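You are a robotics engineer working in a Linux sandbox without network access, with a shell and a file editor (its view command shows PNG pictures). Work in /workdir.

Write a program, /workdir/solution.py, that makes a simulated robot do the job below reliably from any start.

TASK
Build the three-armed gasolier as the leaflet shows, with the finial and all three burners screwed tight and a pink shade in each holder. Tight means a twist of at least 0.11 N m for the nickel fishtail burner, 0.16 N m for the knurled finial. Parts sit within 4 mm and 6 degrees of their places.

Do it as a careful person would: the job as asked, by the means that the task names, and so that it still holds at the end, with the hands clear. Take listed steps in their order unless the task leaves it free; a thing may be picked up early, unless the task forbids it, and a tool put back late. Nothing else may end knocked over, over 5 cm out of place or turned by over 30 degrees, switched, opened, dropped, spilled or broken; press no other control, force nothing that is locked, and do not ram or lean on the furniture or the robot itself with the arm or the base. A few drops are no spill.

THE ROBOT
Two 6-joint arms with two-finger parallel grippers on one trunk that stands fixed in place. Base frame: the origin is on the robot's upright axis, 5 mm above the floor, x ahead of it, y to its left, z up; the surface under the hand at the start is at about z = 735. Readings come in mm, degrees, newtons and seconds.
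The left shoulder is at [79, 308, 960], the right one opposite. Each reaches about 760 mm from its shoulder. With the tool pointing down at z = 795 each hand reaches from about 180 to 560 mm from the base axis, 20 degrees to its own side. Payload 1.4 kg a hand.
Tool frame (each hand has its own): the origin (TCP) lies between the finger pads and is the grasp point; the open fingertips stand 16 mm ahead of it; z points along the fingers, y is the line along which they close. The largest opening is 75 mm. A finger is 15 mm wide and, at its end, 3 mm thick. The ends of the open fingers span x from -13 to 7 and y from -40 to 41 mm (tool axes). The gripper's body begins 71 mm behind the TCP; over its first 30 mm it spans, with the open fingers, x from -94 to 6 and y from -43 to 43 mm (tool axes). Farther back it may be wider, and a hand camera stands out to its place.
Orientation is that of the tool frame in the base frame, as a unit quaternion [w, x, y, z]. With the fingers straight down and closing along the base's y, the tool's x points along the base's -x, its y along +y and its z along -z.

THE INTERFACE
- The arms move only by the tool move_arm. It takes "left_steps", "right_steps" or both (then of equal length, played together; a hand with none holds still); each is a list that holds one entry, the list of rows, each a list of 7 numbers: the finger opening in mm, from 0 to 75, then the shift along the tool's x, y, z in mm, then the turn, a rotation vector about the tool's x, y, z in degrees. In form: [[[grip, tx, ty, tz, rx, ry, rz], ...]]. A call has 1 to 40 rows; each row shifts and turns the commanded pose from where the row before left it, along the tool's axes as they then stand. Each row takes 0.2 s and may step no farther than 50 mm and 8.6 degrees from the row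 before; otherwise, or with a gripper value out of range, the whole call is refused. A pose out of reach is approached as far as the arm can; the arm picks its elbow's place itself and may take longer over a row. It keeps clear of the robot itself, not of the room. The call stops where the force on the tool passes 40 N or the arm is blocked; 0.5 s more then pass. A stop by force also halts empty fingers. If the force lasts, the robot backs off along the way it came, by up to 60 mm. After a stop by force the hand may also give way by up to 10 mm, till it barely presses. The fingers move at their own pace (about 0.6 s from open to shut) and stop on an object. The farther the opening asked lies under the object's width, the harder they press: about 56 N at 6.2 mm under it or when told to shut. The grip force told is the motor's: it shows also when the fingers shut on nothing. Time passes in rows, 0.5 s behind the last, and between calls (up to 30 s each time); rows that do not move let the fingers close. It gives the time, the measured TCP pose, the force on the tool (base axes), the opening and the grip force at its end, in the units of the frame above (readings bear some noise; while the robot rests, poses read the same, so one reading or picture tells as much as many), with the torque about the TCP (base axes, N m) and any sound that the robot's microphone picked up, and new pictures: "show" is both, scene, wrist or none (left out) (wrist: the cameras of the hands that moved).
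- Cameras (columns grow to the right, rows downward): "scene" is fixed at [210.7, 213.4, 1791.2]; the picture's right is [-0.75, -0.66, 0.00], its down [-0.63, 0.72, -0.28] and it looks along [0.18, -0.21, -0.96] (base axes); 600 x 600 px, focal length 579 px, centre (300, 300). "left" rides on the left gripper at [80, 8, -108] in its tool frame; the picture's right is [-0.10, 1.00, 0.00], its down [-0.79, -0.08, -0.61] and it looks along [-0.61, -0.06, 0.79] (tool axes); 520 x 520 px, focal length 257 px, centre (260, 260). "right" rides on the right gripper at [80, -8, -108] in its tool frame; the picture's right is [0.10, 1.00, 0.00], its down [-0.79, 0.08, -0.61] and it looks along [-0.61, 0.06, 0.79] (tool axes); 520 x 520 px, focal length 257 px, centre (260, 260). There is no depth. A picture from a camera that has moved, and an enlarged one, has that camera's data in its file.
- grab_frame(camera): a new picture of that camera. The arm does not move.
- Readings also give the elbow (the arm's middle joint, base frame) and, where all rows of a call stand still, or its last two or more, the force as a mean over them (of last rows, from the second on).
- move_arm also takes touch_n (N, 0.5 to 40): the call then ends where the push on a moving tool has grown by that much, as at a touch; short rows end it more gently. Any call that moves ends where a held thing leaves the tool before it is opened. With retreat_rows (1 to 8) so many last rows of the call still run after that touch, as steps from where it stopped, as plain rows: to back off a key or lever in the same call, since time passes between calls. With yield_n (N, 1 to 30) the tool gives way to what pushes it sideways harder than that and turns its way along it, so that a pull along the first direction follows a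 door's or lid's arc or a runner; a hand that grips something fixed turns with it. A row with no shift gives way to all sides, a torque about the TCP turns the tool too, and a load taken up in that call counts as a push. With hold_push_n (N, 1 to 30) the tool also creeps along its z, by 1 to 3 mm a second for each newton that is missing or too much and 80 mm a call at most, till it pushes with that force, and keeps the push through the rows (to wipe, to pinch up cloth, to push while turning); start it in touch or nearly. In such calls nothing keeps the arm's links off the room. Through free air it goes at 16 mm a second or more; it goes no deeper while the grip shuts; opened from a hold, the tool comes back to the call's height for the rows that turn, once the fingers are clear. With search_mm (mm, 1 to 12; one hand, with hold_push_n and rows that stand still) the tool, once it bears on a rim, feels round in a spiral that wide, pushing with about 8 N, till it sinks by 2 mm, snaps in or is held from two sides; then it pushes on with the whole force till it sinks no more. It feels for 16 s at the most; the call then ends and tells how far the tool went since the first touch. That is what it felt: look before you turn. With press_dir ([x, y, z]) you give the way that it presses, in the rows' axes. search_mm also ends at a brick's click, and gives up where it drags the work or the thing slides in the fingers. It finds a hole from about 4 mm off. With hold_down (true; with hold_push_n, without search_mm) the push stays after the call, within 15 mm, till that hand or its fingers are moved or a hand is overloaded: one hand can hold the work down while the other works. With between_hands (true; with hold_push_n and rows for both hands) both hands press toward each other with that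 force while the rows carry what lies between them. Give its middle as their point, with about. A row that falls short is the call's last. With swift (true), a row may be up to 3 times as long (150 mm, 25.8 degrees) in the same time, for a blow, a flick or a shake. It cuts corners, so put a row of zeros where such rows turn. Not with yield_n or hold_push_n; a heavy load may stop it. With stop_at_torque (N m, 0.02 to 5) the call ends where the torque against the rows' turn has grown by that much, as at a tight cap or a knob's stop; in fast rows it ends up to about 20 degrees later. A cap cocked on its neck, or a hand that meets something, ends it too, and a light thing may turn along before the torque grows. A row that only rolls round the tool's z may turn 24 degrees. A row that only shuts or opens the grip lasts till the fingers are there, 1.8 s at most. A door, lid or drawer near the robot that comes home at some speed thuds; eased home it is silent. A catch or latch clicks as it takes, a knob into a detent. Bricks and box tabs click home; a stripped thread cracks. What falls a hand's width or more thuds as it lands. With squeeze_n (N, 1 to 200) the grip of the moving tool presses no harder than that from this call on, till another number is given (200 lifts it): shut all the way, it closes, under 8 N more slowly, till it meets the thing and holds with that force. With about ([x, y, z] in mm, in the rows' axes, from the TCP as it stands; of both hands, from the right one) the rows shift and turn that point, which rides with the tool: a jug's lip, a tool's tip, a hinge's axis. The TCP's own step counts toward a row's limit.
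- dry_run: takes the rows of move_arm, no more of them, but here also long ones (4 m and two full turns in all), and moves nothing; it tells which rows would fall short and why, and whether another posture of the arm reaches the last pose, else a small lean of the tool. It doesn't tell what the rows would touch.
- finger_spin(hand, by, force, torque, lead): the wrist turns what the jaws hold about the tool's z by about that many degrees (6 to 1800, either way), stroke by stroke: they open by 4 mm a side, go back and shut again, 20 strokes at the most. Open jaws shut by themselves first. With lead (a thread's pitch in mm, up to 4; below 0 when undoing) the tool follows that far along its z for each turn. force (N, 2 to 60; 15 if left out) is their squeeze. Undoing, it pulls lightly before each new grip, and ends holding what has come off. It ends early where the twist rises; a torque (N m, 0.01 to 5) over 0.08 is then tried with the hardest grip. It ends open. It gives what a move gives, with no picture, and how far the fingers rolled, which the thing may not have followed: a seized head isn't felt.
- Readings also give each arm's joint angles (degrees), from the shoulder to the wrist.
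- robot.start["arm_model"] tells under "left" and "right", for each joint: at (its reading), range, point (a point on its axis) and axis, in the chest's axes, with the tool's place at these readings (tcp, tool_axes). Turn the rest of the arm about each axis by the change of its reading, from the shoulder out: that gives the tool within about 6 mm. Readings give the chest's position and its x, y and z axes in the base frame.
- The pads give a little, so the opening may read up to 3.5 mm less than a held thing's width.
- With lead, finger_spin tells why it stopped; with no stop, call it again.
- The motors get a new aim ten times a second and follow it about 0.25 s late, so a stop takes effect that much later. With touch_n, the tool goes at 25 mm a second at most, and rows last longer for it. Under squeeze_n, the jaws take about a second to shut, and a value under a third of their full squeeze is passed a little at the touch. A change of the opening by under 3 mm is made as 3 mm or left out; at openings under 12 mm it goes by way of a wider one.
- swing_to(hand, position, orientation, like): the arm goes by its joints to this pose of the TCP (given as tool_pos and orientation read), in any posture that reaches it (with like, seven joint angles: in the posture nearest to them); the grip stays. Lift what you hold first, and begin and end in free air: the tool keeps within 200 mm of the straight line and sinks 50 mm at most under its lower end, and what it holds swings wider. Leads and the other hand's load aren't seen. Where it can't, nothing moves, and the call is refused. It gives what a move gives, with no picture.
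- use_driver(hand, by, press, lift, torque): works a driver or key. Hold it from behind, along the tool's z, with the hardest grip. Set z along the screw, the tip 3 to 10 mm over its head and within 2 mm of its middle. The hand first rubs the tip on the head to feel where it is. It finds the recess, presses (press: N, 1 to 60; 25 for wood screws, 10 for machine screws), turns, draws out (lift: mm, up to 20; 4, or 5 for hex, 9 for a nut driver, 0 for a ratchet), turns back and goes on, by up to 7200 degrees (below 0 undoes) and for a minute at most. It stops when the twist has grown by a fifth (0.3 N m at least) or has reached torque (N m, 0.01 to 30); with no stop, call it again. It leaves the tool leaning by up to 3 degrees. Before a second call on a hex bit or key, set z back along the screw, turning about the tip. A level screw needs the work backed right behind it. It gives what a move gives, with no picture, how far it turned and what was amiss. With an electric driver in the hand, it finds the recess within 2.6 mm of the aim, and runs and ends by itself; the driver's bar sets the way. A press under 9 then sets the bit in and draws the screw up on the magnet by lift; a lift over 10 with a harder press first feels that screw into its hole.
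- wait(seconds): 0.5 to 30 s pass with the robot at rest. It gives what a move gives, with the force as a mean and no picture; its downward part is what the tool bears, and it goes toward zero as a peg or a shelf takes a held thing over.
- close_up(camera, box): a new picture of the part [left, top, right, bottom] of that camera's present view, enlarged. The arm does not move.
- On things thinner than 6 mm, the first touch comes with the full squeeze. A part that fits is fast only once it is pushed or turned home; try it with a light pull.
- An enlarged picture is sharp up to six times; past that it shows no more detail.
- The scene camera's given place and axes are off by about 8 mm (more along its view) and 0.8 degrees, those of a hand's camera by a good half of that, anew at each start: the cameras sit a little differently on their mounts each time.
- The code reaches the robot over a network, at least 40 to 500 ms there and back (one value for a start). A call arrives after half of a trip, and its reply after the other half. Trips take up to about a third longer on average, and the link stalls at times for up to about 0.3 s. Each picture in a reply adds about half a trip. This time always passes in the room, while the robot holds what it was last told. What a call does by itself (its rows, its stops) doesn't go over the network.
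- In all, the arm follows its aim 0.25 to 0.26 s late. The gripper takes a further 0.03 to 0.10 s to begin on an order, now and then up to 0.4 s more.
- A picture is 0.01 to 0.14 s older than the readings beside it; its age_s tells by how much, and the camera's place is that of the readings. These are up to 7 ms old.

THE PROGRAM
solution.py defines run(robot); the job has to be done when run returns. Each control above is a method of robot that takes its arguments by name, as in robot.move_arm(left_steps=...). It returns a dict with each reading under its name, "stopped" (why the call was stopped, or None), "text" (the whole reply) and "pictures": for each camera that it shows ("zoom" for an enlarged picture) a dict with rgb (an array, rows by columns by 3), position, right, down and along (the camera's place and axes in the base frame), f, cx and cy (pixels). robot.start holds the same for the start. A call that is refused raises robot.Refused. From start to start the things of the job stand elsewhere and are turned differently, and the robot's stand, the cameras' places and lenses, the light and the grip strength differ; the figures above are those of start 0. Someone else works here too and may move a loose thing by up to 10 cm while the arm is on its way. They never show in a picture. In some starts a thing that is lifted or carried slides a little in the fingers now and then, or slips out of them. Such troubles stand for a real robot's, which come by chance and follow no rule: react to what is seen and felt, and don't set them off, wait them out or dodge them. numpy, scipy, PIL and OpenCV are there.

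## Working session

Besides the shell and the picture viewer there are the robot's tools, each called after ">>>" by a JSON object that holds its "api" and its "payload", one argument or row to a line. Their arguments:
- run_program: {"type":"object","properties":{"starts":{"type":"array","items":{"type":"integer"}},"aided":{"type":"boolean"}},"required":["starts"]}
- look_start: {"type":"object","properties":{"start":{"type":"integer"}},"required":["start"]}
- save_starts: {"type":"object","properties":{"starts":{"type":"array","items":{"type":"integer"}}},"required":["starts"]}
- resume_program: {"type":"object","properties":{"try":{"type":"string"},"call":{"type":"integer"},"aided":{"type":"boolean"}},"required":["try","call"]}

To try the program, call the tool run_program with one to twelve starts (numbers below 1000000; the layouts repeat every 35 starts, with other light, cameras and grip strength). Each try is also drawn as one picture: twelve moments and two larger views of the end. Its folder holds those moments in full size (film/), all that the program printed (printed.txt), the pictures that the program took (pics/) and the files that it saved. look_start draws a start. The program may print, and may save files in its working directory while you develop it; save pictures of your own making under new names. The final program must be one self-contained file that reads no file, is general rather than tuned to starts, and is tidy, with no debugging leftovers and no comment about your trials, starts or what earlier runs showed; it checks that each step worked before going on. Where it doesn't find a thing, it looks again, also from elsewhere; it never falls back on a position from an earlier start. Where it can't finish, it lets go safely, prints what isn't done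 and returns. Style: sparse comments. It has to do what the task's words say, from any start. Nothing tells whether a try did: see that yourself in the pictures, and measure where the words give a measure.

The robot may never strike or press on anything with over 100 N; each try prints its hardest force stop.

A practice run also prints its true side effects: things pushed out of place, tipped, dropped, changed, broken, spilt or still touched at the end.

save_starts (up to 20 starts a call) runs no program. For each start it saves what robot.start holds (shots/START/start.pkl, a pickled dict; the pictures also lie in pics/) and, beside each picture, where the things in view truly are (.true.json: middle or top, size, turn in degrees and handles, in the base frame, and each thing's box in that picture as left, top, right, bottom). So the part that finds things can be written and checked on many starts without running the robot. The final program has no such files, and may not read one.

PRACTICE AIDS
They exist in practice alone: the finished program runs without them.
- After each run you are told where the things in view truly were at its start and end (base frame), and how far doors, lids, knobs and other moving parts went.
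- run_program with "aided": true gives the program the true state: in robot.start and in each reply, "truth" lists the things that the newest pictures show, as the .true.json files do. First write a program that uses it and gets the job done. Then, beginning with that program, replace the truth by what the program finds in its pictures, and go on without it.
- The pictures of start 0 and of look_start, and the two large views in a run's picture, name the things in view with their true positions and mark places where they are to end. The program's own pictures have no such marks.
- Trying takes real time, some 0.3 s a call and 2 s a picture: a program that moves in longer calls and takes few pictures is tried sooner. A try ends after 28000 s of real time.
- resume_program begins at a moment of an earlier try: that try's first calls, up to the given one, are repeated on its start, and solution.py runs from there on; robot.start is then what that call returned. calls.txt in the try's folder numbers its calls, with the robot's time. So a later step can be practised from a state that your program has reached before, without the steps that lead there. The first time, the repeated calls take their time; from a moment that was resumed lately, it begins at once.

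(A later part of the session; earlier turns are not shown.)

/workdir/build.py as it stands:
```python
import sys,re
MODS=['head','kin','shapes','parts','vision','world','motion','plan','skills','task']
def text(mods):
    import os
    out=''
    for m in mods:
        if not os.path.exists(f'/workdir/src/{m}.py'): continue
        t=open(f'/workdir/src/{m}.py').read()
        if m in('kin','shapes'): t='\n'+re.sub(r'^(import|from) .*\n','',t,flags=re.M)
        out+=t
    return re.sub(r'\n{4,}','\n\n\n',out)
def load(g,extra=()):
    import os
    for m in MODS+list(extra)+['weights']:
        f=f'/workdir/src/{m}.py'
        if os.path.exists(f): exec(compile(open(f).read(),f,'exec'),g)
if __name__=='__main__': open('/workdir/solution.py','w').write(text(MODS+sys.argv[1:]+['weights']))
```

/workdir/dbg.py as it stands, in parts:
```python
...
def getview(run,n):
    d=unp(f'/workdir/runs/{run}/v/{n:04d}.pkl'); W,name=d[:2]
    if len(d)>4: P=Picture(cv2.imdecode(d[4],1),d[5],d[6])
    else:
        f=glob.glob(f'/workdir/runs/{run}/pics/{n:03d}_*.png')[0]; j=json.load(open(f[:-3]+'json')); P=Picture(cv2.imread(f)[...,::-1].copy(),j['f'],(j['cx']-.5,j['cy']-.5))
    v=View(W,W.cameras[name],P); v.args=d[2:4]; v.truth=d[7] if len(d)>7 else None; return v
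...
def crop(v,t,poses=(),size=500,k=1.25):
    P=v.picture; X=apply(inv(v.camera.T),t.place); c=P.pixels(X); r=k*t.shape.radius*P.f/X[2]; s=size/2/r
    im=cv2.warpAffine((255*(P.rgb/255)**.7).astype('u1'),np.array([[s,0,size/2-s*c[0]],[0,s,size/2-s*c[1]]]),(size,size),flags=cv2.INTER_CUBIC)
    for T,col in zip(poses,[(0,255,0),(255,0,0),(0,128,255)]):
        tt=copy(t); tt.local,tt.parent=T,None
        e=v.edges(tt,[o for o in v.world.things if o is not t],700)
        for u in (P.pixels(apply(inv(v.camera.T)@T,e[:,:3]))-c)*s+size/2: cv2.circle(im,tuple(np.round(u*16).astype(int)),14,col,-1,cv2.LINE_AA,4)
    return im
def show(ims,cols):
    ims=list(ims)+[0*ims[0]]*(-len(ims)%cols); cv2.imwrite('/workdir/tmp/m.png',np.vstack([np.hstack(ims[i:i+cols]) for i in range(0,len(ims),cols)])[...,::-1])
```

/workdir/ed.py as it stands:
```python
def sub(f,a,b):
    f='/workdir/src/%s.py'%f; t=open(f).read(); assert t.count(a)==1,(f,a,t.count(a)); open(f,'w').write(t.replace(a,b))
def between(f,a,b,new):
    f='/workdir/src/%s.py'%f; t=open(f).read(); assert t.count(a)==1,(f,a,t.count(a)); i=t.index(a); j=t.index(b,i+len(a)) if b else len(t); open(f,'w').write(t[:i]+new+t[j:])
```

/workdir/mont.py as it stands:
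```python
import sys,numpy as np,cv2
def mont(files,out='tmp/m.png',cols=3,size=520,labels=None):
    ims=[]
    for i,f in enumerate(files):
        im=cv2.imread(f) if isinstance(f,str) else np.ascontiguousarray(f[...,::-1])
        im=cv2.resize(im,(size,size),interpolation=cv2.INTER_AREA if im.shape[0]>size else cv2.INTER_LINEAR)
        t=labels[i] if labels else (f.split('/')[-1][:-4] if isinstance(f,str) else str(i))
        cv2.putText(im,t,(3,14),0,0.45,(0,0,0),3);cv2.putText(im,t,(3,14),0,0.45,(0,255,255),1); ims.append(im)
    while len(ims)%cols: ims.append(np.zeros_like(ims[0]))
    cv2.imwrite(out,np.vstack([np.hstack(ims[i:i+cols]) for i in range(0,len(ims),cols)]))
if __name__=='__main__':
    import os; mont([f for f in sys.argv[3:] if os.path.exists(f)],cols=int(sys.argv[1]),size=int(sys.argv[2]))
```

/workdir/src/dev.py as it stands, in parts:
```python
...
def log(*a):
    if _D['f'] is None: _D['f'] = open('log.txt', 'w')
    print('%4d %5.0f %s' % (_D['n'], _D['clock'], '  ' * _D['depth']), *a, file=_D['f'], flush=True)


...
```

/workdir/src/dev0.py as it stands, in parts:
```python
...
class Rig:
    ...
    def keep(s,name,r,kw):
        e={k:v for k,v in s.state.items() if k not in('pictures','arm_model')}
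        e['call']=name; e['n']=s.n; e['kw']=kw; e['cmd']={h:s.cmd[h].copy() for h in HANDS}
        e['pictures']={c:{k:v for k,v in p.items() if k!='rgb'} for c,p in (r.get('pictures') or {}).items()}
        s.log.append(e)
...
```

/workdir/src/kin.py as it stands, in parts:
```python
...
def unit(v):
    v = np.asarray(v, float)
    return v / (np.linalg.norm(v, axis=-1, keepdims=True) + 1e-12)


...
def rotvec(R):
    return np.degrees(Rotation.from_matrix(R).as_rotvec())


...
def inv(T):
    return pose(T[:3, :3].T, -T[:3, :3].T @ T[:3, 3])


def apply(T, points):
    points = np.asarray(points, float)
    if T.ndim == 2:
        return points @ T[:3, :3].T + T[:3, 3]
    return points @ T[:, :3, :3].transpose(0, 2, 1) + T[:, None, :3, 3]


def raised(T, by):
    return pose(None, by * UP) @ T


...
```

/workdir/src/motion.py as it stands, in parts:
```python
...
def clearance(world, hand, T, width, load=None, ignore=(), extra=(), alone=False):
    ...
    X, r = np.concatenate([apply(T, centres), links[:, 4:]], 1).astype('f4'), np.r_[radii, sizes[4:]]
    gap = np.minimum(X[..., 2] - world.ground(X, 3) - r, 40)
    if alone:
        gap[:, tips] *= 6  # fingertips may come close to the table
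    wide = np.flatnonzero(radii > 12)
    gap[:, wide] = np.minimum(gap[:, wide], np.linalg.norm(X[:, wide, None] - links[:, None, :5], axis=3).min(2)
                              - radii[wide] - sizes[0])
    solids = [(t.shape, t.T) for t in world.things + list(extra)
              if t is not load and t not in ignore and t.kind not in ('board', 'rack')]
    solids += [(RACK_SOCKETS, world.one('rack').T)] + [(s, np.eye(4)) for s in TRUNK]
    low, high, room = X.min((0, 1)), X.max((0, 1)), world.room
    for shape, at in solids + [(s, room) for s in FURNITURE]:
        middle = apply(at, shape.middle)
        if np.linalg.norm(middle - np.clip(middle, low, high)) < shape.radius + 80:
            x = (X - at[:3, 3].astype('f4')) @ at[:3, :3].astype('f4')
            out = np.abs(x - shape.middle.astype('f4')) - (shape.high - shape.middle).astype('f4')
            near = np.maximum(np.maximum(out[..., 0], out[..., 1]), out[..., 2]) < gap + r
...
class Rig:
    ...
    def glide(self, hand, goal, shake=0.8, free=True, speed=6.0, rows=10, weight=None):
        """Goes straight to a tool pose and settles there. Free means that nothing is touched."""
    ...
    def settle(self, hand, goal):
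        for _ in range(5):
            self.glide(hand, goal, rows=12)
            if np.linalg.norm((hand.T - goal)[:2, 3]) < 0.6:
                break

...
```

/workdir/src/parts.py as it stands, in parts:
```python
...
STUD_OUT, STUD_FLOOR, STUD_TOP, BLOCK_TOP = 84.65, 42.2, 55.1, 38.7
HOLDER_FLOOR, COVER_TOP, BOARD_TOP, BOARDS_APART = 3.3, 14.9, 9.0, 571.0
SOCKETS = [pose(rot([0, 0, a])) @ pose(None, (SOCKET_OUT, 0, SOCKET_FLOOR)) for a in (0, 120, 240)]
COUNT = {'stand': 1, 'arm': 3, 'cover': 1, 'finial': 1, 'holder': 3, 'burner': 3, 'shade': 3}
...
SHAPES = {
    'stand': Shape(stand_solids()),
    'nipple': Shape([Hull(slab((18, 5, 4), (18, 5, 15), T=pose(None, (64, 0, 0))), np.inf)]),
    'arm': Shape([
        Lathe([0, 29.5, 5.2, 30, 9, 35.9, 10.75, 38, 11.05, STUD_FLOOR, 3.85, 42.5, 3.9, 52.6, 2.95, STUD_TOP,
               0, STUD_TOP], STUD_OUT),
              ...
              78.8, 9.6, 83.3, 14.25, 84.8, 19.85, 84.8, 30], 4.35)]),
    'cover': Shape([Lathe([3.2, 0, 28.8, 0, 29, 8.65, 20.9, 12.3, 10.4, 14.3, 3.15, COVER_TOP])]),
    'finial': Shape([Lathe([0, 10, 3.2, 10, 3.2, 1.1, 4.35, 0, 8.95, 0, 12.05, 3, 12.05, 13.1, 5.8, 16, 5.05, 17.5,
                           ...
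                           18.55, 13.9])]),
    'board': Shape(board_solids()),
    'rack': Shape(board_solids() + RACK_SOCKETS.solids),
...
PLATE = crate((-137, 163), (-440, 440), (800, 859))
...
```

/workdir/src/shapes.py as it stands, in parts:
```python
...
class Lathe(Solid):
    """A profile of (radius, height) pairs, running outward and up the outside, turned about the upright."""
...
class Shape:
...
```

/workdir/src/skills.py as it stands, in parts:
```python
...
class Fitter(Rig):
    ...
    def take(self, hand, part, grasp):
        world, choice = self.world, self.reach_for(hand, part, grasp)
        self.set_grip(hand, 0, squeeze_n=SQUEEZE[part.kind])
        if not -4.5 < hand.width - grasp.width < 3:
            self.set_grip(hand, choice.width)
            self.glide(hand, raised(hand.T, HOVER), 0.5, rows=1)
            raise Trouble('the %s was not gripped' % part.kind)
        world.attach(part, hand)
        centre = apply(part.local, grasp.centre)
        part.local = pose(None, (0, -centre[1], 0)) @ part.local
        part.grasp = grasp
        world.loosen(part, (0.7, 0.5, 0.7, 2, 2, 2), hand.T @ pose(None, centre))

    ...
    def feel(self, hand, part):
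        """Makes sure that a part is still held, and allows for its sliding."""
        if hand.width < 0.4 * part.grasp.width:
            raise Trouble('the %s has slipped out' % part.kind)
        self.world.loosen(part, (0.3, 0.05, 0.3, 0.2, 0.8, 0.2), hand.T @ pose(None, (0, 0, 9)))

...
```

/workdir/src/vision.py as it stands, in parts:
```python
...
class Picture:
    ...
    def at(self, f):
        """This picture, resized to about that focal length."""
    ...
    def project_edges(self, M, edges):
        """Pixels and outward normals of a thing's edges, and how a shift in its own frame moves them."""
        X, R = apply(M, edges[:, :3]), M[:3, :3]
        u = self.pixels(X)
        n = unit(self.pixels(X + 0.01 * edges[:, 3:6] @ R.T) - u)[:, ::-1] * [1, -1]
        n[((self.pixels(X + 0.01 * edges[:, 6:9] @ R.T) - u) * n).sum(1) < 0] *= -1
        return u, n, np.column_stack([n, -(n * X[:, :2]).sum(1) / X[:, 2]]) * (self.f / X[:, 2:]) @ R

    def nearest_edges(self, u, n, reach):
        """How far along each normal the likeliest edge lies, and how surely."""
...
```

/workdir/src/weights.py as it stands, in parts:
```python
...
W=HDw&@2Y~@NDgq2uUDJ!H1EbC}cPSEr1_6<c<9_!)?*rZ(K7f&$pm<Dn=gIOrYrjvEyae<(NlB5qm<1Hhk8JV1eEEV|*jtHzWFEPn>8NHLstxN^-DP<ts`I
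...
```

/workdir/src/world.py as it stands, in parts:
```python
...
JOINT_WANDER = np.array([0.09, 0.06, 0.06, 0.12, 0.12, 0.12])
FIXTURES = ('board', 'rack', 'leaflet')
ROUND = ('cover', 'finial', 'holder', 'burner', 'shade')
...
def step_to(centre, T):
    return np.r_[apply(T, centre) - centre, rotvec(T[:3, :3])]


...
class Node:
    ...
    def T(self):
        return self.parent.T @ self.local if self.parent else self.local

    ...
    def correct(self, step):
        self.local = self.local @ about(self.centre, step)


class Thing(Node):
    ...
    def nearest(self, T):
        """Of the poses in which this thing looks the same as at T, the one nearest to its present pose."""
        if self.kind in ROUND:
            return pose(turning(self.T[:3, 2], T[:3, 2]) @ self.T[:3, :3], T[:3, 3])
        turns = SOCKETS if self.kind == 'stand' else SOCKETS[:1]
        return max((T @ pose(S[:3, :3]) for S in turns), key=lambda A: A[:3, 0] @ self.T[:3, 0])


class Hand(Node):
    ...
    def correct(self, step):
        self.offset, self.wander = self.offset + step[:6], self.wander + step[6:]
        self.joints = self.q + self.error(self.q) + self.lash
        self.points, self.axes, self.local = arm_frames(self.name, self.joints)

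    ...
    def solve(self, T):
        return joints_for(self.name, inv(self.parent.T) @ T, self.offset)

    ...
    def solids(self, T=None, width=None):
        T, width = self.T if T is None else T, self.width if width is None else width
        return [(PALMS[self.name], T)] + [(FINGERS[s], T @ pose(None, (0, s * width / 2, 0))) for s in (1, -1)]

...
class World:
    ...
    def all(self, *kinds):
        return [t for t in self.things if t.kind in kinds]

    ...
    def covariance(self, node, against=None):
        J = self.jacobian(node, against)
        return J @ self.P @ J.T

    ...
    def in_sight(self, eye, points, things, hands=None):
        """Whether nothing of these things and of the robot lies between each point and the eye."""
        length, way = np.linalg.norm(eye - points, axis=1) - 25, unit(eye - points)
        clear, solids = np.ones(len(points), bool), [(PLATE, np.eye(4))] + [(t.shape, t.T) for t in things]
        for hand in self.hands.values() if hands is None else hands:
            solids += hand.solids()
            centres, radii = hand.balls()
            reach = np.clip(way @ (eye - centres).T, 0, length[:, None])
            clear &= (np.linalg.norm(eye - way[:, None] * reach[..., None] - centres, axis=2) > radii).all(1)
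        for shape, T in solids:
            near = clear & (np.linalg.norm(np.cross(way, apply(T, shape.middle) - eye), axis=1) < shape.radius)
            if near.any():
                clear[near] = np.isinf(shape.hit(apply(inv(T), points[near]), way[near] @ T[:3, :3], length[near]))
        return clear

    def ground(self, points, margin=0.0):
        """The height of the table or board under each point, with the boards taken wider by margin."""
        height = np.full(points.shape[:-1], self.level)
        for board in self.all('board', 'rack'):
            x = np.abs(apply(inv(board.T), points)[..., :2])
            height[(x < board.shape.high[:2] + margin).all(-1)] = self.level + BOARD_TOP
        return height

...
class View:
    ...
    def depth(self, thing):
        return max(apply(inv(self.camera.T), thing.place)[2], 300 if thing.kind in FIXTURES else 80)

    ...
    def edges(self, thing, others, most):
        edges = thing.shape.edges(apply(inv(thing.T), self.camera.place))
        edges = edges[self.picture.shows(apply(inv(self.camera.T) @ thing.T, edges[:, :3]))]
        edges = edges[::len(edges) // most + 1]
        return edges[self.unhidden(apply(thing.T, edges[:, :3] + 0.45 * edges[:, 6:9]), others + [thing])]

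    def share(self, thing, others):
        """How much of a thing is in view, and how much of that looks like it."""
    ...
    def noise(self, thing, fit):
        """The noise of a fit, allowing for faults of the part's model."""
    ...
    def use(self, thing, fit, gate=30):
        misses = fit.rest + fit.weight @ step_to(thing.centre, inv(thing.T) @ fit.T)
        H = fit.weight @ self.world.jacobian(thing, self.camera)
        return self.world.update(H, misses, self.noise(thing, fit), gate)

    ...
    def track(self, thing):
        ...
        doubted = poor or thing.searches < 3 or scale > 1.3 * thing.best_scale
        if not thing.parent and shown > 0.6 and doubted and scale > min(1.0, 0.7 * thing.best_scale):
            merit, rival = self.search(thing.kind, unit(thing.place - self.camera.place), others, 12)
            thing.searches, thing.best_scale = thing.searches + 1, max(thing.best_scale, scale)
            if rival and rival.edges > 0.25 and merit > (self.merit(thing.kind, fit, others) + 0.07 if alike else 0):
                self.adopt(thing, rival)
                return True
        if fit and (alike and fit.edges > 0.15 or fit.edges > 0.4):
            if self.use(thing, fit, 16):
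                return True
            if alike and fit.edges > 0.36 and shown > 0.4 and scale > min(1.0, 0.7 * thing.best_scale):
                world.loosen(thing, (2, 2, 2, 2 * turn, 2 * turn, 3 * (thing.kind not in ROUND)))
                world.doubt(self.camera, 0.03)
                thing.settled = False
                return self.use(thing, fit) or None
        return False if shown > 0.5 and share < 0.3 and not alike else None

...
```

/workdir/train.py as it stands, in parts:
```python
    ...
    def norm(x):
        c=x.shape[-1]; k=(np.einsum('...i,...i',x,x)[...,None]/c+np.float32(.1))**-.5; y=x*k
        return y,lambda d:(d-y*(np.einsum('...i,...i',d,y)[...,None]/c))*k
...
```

View /workdir/tmp/m.png

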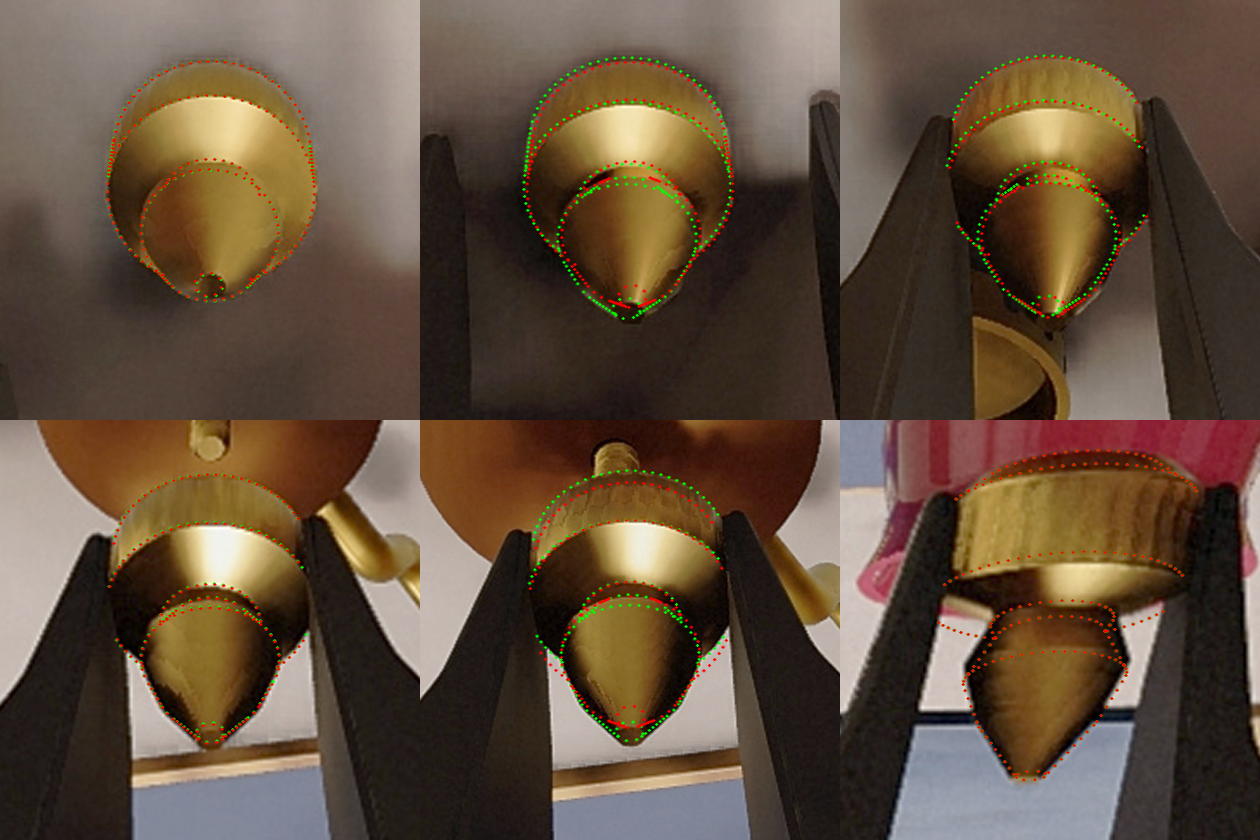

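```bash
cd /workdir && cat > refit.py <<'E'
# refit.py KIND RUN... : refit a lathe profile from saved views
from dbg import *
kind=sys.argv[1]; obs=[]
for run in sys.argv[2:]:
    for f in sorted(glob.glob(f'runs/{run}/v/*.pkl')):
        n=int(f[-8:-4]); v=getview(run,n); W=v.world
        for t in W.all(kind):
            o=[x for x in W.things if x is not t]
            if v.picture.f/v.depth(t)>float(os.environ.get('S',1.9)) and v.share(t,o)[0]>.6:
                fit=v.fit(t,W.covariance(t,v.camera)+np.diag([1,1,1,9,9,0]),o)
                if fit and fit.edges>.3:
                    eye=apply(inv(fit.T),v.camera.place); el=np.degrees(np.arcsin(unit(eye-t.centre)[2]))
                    if sum(abs(el-x[4])<2.5 for x in obs)>=3: continue
                    tt=copy(t); tt.local,tt.parent=fit.T,None; v.picture=v.picture.at(min(v.picture.f,4*v.depth(t))); v.picture.levels={}; v.picture.blurs={}
                    obs.append((v,tt,o,t.parent is None and fit.T[2,2]>.993 and kind in('finial','burner','shade'),el,run[:3],n))
obs.sort(key=lambda x:x[4]); print([(x[5],x[6],round(x[4]),int(x[3])) for x in obs])
p0=SHAPES[kind].solids[0].profile.copy()
if os.environ.get('P'): p0=np.array(eval(os.environ['P']),float).reshape(-1,2)
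p=p0.copy(); N=len(p)
for it in range(10):
    sh=Shape([Lathe(p,spacing=.7)]); A=np.diag(np.where(np.column_stack([p0[:,0]==0,(p0[:,1]==0)|(p0[:,1]==p0[:,1].max())]).ravel(),1e5,3.)); k=2*p0[:,0].argmax(); A[k,k]=1e4
    b=A@(p0-p).ravel(); keep=[]; sc=[]
    for v,t,o,up,*_ in obs:
        t.shape=sh; e=v.edges(t,o,1500); u,n,G=v.picture.project_edges(inv(v.camera.T)@t.T,e); m,sure=v.picture.nearest_edges(u,n,[4,4,3,3,2.5,2,2,1.5,1.5,1.5][it])
        rz=np.column_stack([np.hypot(e[:,0],e[:,1]),e[:,2]]); d=np.roll(p,-1,0)-p; s=np.clip(((rz[:,None]-p)*d).sum(2)/(d*d).sum(1),0,1); i=np.linalg.norm(rz[:,None]-p-s[...,None]*d,axis=2).argmin(1); s=s[np.arange(len(i)),i]
        g=np.column_stack([(G[:,:2]*unit(e[:,:2])).sum(1),G[:,2]]); Jp=np.zeros((len(e),N,2)); Jp[np.arange(len(i)),i]+=(1-s)[:,None]*g; Jp[np.arange(len(i)),(i+1)%N]+=s[:,None]*g
        w=np.sqrt(sure*.3)[:,None]; Jp=Jp.reshape(len(e),-1)*w; J=np.hstack([G,np.radians(np.cross(e[:,:3]-t.centre,G))])*w; m_=m*w[:,0]
        H=J.T@J+np.diag([.01,.01,.01,.01,.01,10]); r=J.T@m_
        if up: tilt=rotvec(t.T[:3,:3].T@t.nearest(np.eye(4))[:3,:3]); H[3:,3:]+=6*np.eye(3); r[3:]+=6*tilt
        Hi=np.linalg.inv(H); A+=Jp.T@Jp-Jp.T@J@Hi@J.T@Jp; b+=Jp.T@m_-Jp.T@J@Hi@r; keep.append((Hi,r,J.T@Jp)); sc.append(np.average(sure*(abs(m)<1.2),weights=.3+e[:,9]))
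    dp=np.linalg.solve(A,b); p=p+dp.reshape(-1,2); p[p0[:,0]==0,0]=0
    for (v,t,*_),(Hi,r,K) in zip(obs,keep): t.correct(Hi@(r-K@dp))
    print('%.3f'%np.mean(sc),end=' ')
print('\n',p0.ravel().tolist(),'\n',p.round(2).ravel().tolist())
sel=[obs[i] for i in np.linspace(0,len(obs)-1,6).astype(int)]
for v,t,*_ in sel: v.world.things=[x for x in v.world.things if x.kind!=kind]; t.shape=Shape([Lathe(p,spacing=1.3)])
show([crop(v,t,[t.T],400,1.05) for v,t,*_ in sel],3)
E
python refit.py finial 015_start4 015_start3 017_start4
```

```text
[('015', 249, -80, 0), ('015', 286, -37, 0), ('015', 18, -36, 0), ('015', 274, -36, 0), ('015', 173, -10, 0), ('015', 248, -9, 0), ('017', 323, 5, 0), ('017', 336, 7, 0), ('017', 319, 15, 0), ('017', 326, 15, 0), ('017', 311, 35, 0), ('015', 149, 49, 0), ('017', 314, 51, 0), ('017', 313, 51, 0), ('017', 305, 54, 1), ('017', 307, 54, 1), ('017', 310, 54, 0), ('017', 318, 57, 0), ('017', 325, 58, 0), ('017', 303, 59, 1), ('017', 300, 64, 1), ('015', 113, 68, 0), ('015', 79, 69, 0), ('015', 70, 69, 0), ('015', 289, 81, 0), ('015', 290, 81, 0), ('015', 278, 84, 0), ('015', 282, 85, 0), ('015', 280, 85, 0)]
0.448 0.479 0.523 0.533 0.542 0.545 0.548 0.533 0.538 0.541 
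 [0.0, 10.0, 3.2, 10.0, 3.2, 1.1, 4.35, 0.0, 8.95, 0.0, 12.05, 3.0, 12.05, 13.1, 5.8, 16.0, 5.05, 17.5, 7.65, 22.65, 5.7, 27.55, 1.4, 34.05, 0.0, 34.05] 
 [0.0, 10.0, 3.02, 10.07, 3.21, 1.17, 4.29, -0.0, 8.97, 0.0, 12.05, 3.01, 12.04, 13.07, 5.99, 16.09, 4.62, 18.13, 7.99, 21.06, 5.75, 27.5, 1.46, 34.05, 0.0, 34.05]
```

View /workdir/tmp/m.png

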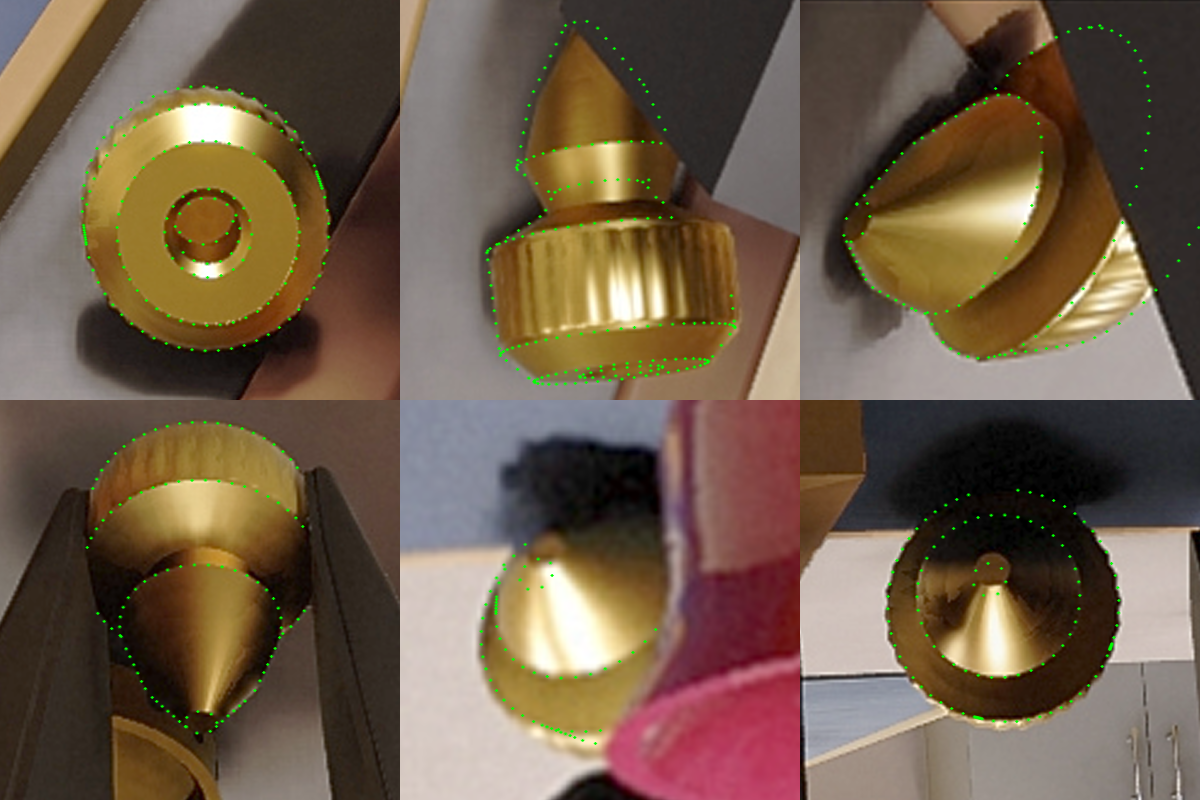

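```bash
cd /workdir && (P="[0,10,3.2,10,3.2,1.15,4.3,0,9,0,12,3,12,13,6,16,8,21,6,27,1.5,34,0,34]" python refit.py finial 015_start4 015_start3 017_start4 | tail -3; python refit.py cover 015_start4 015_start3 017_start4; cp tmp/m.png tmp/a.png; S=1.4 python refit.py holder 015_start4 015_start3 017_start4; cp tmp/m.png tmp/b.png; python -c "
import cv2,numpy as np
cv2.imwrite('tmp/m.png',np.vstack([cv2.imread('tmp/a.png'),cv2.imread('tmp/b.png')]))") | cut -c1-700
```

```text
0.442 0.493 0.534 0.545 0.557 0.558 0.563 0.546 0.547 0.549 
 [0.0, 10.0, 3.2, 10.0, 3.2, 1.15, 4.3, 0.0, 9.0, 0.0, 12.0, 3.0, 12.0, 13.0, 6.0, 16.0, 8.0, 21.0, 6.0, 27.0, 1.5, 34.0, 0.0, 34.0] 
 [0.0, 10.0, 3.01, 10.07, 3.2, 1.17, 4.28, -0.0, 8.94, 0.0, 12.0, 3.01, 11.99, 13.06, 5.84, 16.07, 7.94, 21.03, 5.82, 27.29, 1.45, 34.0, 0.0, 34.0]
[('015', 220, 11, 0), ('015', 215, 13, 0), ('015', 224, 14, 0), ('015', 221, 14, 0), ('015', 112, 17, 0), ('015', 44, 17, 0), ('015', 219, 18, 0), ('015', 105, 21, 0), ('015', 207, 21, 0), ('015', 225, 24, 0), ('015', 233, 25, 0), ('015', 229, 25, 0), ('015', 270, 27, 0), ('015', 98, 34, 0), ('015', 203, 34, 0), ('015', 2, 35, 0), ('015', 218, 54, 0), ('015', 219, 54, 0), ('015', 215, 56, 0), ('015', 213, 56, 0), ('015', 211, 56, 0), ('017', 318, 60, 0), ('015', 268, 62, 0), ('015', 202, 62, 0), ('015', 206, 64, 0), ('017', 314, 64, 0), ('017', 322, 66, 0)]
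0.569 0.594 0.622 0.625 0.634 0.628 0.630 0.609 0.611 0.611 
 [3.2, 0.0, 28.8, 0.0, 29.0, 8.65, 20.9, 12.3, 10.4, 14.3, 3.15, 14.9] 
 [3.2, 0.0, 28.77, 0.0, 29.0, 8.18, 22.67, 12.39, 10.4, 14.3, 3.13, 14.9]
[('015', 20, 17, 0), ('015', 6, 21, 0), ('015', 119, 22, 0), ('015', 1, 22, 0), ('015', 338, 26, 0), ('015', 355, 26, 0), ('015', 324, 26, 0), ('015', 44, 33, 0), ('015', 40, 37, 0), ('015', 10, 42, 0), ('015', 31, 43, 0), ('015', 157, 45, 0), ('015', 83, 45, 0), ('015', 11, 48, 0), ('015', 54, 50, 0), ('015', 147, 51, 0), ('015', 99, 55, 0), ('015', 15, 56, 0), ('015', 14, 60, 0), ('015', 16, 60, 0), ('015', 9, 61, 0), ('015', 26, 64, 0), ('015', 36, 66, 0), ('015', 34, 66, 0), ('015', 289, 69, 0), ('015', 296, 69, 0), ('015', 51, 71, 0), ('015', 50, 72, 0), ('015', 30, 74, 0), ('015', 29, 75, 0), ('015', 222, 75, 0), ('015', 9, 78, 0), ('015', 345, 79, 0), ('015', 336, 81, 0), ('015', 267,
0.525 0.533 0.571 0.573 0.587 0.593 0.598 0.587 0.588 0.588 
 [5.05, 0.0, 23.2, 0.0, 24.25, 2.5, 25.2, 12.9, 25.6, 15.25, 22.9, 15.35, 21.6, 13.2, 21.65, 3.3, 4.25, 3.3] 
 [5.15, 0.0, 21.99, 0.0, 24.27, 2.6, 25.28, 12.95, 25.6, 15.15, 22.78, 15.35, 21.63, 13.41, 21.76, 2.98, 4.1, 3.14]
```

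View /workdir/tmp/m.png

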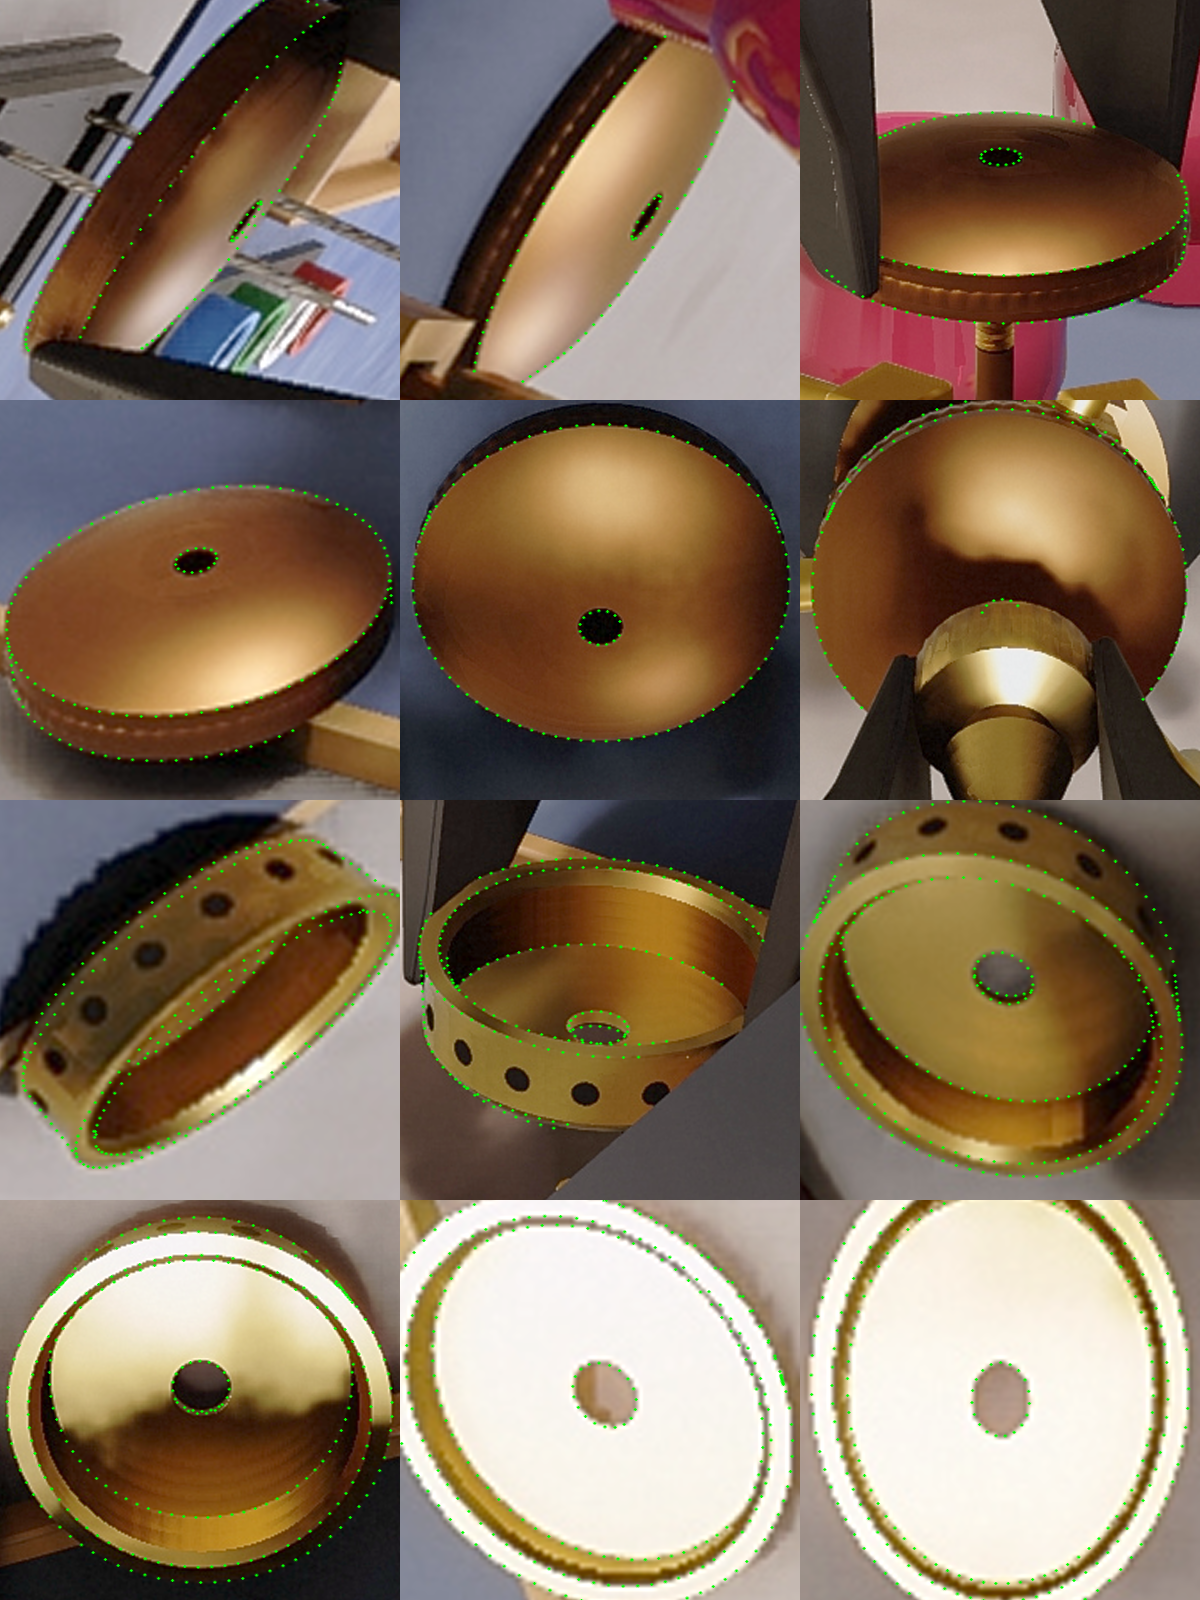

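```bash
cd /workdir && (S=1.6 python refit.py burner 015_start4 015_start3 017_start4; cp tmp/m.png tmp/a.png; S=1.4 python refit.py shade 015_start4 015_start3 017_start4; cp tmp/m.png tmp/b.png; python -c "
import cv2,numpy as np
cv2.imwrite('tmp/m.png',cv2.resize(np.vstack([cv2.imread('tmp/a.png'),cv2.imread('tmp/b.png')]),None,fx=.8,fy=.8,interpolation=3))") | cut -c1-400
```

```text
[('015', 150, -73, 0), ('015', 254, -72, 0), ('015', 17, -72, 0), ('015', 159, -50, 0), ('015', 17, -50, 0), ('015', 5, -49, 0), ('015', 119, -46, 0), ('015', 184, -45, 0), ('015', 188, -45, 0), ('015', 259, -35, 0), ('015', 257, -34, 0), ('015', 16, -34, 0), ('015', 11, -7, 0), ('015', 13, -6, 0), ('015', 19, -4, 0), ('015', 21, -4, 0), ('015', 38, 0, 0), ('015', 148, 17, 1), ('015', 28, 19, 1), 
0.531 0.550 0.573 0.577 0.582 0.577 0.579 0.564 0.566 0.570 
 [0.0, 10.0, 4.1, 10.0, 4.2, 1.15, 5.35, 0.0, 8.9, 0.0, 9.05, 11.8, 9.9, 16.3, 9.85, 24.8, 9.55, 27.0, 4.5, 29.1, 4.05, 35.0, 2.55, 37.05, 0.0, 37.05] 
 [0.0, 10.0, 3.74, 10.54, 4.82, 1.17, 5.28, -0.0, 8.5, 0.0, 9.28, 11.87, 9.9, 16.37, 9.83, 24.72, 9.65, 26.95, 4.49, 29.35, 4.07, 35.38, 2.72, 37.05, 0.0, 37.05]
[('015', 84, 18, 1), ('015', 79, 18, 1), ('015', 92, 18, 1), ('015', 4, 21, 1), ('015', 65, 23, 0), ('015', 203, 23, 1), ('015', 55, 26, 1), ('015', 6, 27, 1), ('015', 5, 27, 1), ('015', 31, 32, 1), ('015', 4, 32, 1), ('015', 5, 32, 1), ('015', 71, 35, 0), ('015', 26, 37, 1), ('015', 11, 39, 1), ('015', 25, 42, 1), ('015', 12, 46, 1), ('015', 11, 49, 1), ('015', 205, 50, 1), ('015', 11, 52, 1), ('
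0.508 0.518 0.547 0.549 0.558 0.561 0.562 0.547 0.550 0.551 
 [18.6, 0.0, 20.05, 0.0, 21.05, 0.95, 21.05, 14.0, 25.4, 20.9, 28.6, 32.6, 28.5, 44.4, 26.15, 55.3, 26.55, 63.0, 29.05, 68.2, 26.55, 68.2, 24.1, 62.2, 23.7, 54.9, 25.7, 43.0, 25.7, 32.0, 22.5, 20.5, 18.55, 13.9] 
 [18.57, -0.0, 19.64, 0.0, 20.9, 0.86, 21.14, 14.57, 24.92, 20.4, 28.44, 31.89, 28.49, 44.41, 26.15, 55.57, 26.39, 63.93, 29.05, 68.2, 26.44, 68.2, 24.2, 62.46, 23.52, 54.66, 25.7, 43.0, 25.7, 32.0, 22.5, 20.5, 18.61, 13.91]
```

View /workdir/tmp/m.png

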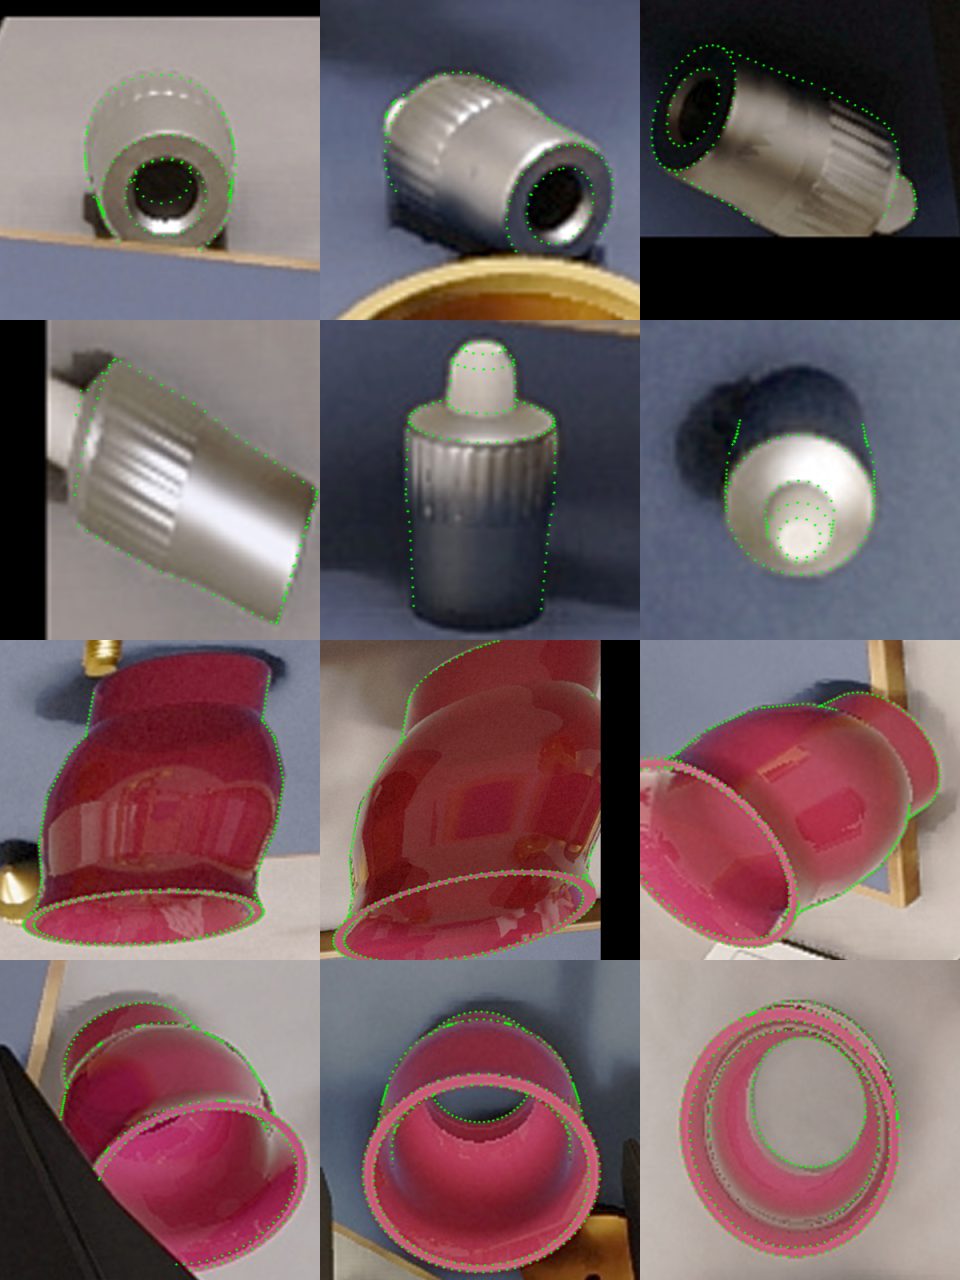

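```bash
cd /workdir && python - <<'E'
from ed import *
between('parts',"    'cover': Shape(","    'board': Shape",'''    'cover': Shape([Lathe([3.2, 0, 28.9, 0, 29, 8.15, 22.6, 12.3, 10.4, 14.3, 3.15, COVER_TOP])]),
    'finial': Shape([Lathe([0, 10, 3.1, 10, 3.2, 1.15, 4.3, 0, 8.95, 0, 12, 3, 12, 13.05, 5.85, 16.05, 7.95, 21,
                            5.85, 27.2, 1.45, 34, 0, 34], spacing=1.0)]),
    'holder': Shape([Lathe([5.15, 0, 22, 0, 24.25, 2.6, 25.55, 15.15, 22.8, 15.25, 21.65, 13.4, 21.7, HOLDER_FLOOR,
                            4.15, HOLDER_FLOOR])]),
    'burner': Shape([Lathe([0, 10, 4.15, 10, 4.25, 1.15, 5.3, 0, 8.55, 0, 9.2, 11.8, 9.9, 16.3, 9.85, 24.8, 9.65, 27,
                            4.5, 29.2, 4.05, 35.2, 2.65, 37.05, 0, 37.05], spacing=1.0)]),
    'shade': Shape([Lathe([18.6, 0, 19.8, 0, 20.95, 0.9, 21.1, 14.4, 24.95, 20.4, 28.45, 31.9, 28.5, 44.4, 26.15, 55.5,
                           26.4, 63.8, 29.05, 68.2, 26.45, 68.2, 24.2, 62.4, 23.55, 54.7, 25.7, 43, 25.7, 32,
                           22.5, 20.5, 18.6, 13.9])]),
''')
sub('parts','= 3.3, 14.9','= 3.05, 14.9')
sub('world',"[(PLATE, np.eye(4))] + [(t.shape, t.T) for t in things]","[(PLATE, np.eye(4))]\n        solids += [(t.shape, raised(t.T, -3) if t.kind in BOARDS else t.T) for t in things]")
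sub('world',"FIXTURES = ('board', 'rack', 'leaflet')","BOARDS = ('board', 'rack')\nFIXTURES = BOARDS + ('leaflet',)")
sub('world',"self.all('board', 'rack')","self.all(*BOARDS)")
sub('motion',"('board', 'rack')","BOARDS")
E
cat > calib.py <<'E'
from dbg import *
R={}
for run in sys.argv[1:]:
    for f in sorted(glob.glob(f'runs/{run}/v/*.pkl')):
        n=int(f[-8:-4]); v=getview(run,n); W=v.world
        if n<30: continue
        for t in W.all(*COUNT):
            o=[x for x in W.things if x is not t]; sc=v.picture.f/v.depth(t)
            if sc>.8 and t.searches>1 and v.share(t,o)[0]>.4:
                C=W.covariance(t,v.camera); turn=80/t.shape.radius
                fit=v.fit(t,C+np.diag([.7,.7,.7,turn,turn,turn*(t.kind not in ROUND)])**2,o)
                if fit and fit.edges>.25:
                    m=fit.rest+fit.weight@step_to(t.centre,inv(t.T)@fit.T); S=fit.weight@C@fit.weight.T+v.noise(t,fit)
                    firm=v.fit(t,C+np.diag([.3,.3,.3,0,0,0])**2,o)
                    if firm:
                      m2=firm.rest+firm.weight@step_to(t.centre,inv(t.T)@firm.T); S2=firm.weight@C@firm.weight.T+v.noise(t,firm)
                      R.setdefault((t.kind,'held' if isinstance(t.parent,Hand) else 'on' if t.parent else ''),[]).append((m@np.linalg.solve(S,m),m2@np.linalg.solve(S2,m2),fit.edges,firm.edges-fit.edges,fit.share,np.degrees(np.arccos(min(1,fit.T[:3,2]@t.T[:3,2])))))
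for k,r in sorted(R.items()):
    r=np.array(r); print(k,len(r),'chi',np.percentile(r[:,0],[50,90]),'firm',np.percentile(r[:,1],[50,90]),'e',np.percentile(r[:,2],[10,50]),'de',np.percentile(r[:,3],[5,50,95]),'sh',np.percentile(r[:,4],[10,50]),'tilt',np.percentile(r[:,5],[50,90]))
E
time python calib.py 015_start4 015_start3
```

```text
('arm', '') 84 chi [1.73 8.4 ] firm [1.38 7.05] e [0.44 0.52] de [-0.03 -0.01  0.  ] sh [0.38 0.58] tilt [0.33 0.85]
('arm', 'held') 92 chi [2.67 8.6 ] firm [1.69 4.94] e [0.47 0.53] de [-0.02 -0.    0.01] sh [0.17 0.41] tilt [0.44 0.94]
('arm', 'on') 226 chi [3.44 8.24] firm [2.43 4.44] e [0.44 0.54] de [-0.06 -0.01  0.  ] sh [0.09 0.32] tilt [0.51 1.19]
('burner', '') 87 chi [1.22 5.25] firm [0.93 3.19] e [0.3 0.5] de [-0.06 -0.01  0.01] sh [0.58 0.8 ] tilt [0.84 1.88]
('cover', '') 52 chi [ 5.56 10.1 ] firm [3.01 8.39] e [0.51 0.58] de [-0.16 -0.07 -0.  ] sh [0.7  0.84] tilt [1.24 1.73]
('cover', 'held') 52 chi [2.73 5.82] firm [2.31 5.15] e [0.46 0.57] de [-0.05 -0.01  0.01] sh [0.02 0.46] tilt [0.62 1.26]
('cover', 'on') 8 chi [1.98 3.08] firm [1.7  3.27] e [0.5  0.56] de [-0.03 -0.01  0.  ] sh [0.02 0.45] tilt [0.53 0.89]
('finial', '') 32 chi [ 2.33 10.65] firm [0.81 6.49] e [0.3  0.38] de [-0.05  0.02  0.09] sh [0.45 0.82] tilt [2.46 4.96]
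('finial', 'held') 5 chi [1.84 5.08] firm [1.53 4.15] e [0.5  0.57] de [-0.02 -0.01 -0.  ] sh [0.27 0.55] tilt [1.57 2.71]
('holder', '') 110 chi [ 2.11 10.04] firm [1.83 6.2 ] e [0.37 0.54] de [-0.06 -0.    0.02] sh [0.57 0.78] tilt [0.74 2.11]
('holder', 'held') 5 chi [1.97 2.57] firm [1.63 2.16] e [0.56 0.58] de [-0.01 -0.    0.  ] sh [0.59 0.83] tilt [0.81 1.58]
('shade', '') 152 chi [1.7  4.86] firm [1.29 3.21] e [0.46 0.54] de [-0.04 -0.01  0.01] sh [0.68 0.79] tilt [0.36 0.77]
('shade', 'held') 14 chi [2.24 5.3 ] firm [1.89 3.99] e [0.51 0.56] de [-0.02 -0.    0.  ] sh [0.75 0.84] tilt [0.22 1.35]
('stand', '') 152 chi [0.79 4.97] firm [0.54 4.37] e [0.48 0.55] de [-0.02 -0.    0.01] sh [0.78 0.85] tilt [0.09 0.27]
('stand', 'held') 3 chi [1.26 2.54] firm [1.21 2.48] e [0.5 0.5] de [-0.  0.  0.] sh [0.79 0.86] tilt [0.04 0.13]
real	1m35.882s
user	1m34.702s
sys	0m1.144s
```

```bash
cd /workdir && python - <<'E'
from ed import *
sub('world','''            if self.use(thing, fit, 16):
                return True
''','''            if self.use(thing, fit, 12):
                return True
            firm = self.fit(thing, world.covariance(thing, self.camera) + np.diag([0.1, 0.1, 0.1, 0, 0, 0]), others)
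            if firm and firm.edges > fit.edges - 0.04:
                self.use(thing, firm, 20)
                return True
''')
sub('skills',"(0.7, 0.5, 0.7, 2, 2, 2)","(0.7, 0.5, 0.7, 1.5, 1.5, 1.5)")
sub('skills',"(0.3, 0.05, 0.3, 0.2, 0.8, 0.2)","(0.25, 0.05, 0.25, 0.2, 0.5, 0.2)")
sub('motion',"            self.glide(hand, goal, rows=12)\n","            self.glide(hand, goal, rows=12)\n            log('off', (hand.T - goal)[:3, 3], 10 * (hand.solve(goal)[0] - hand.joints), 10 * hand.lash, 10 * hand.sag)\n")
E
python build.py dev e10
```

```text
(no output)
```

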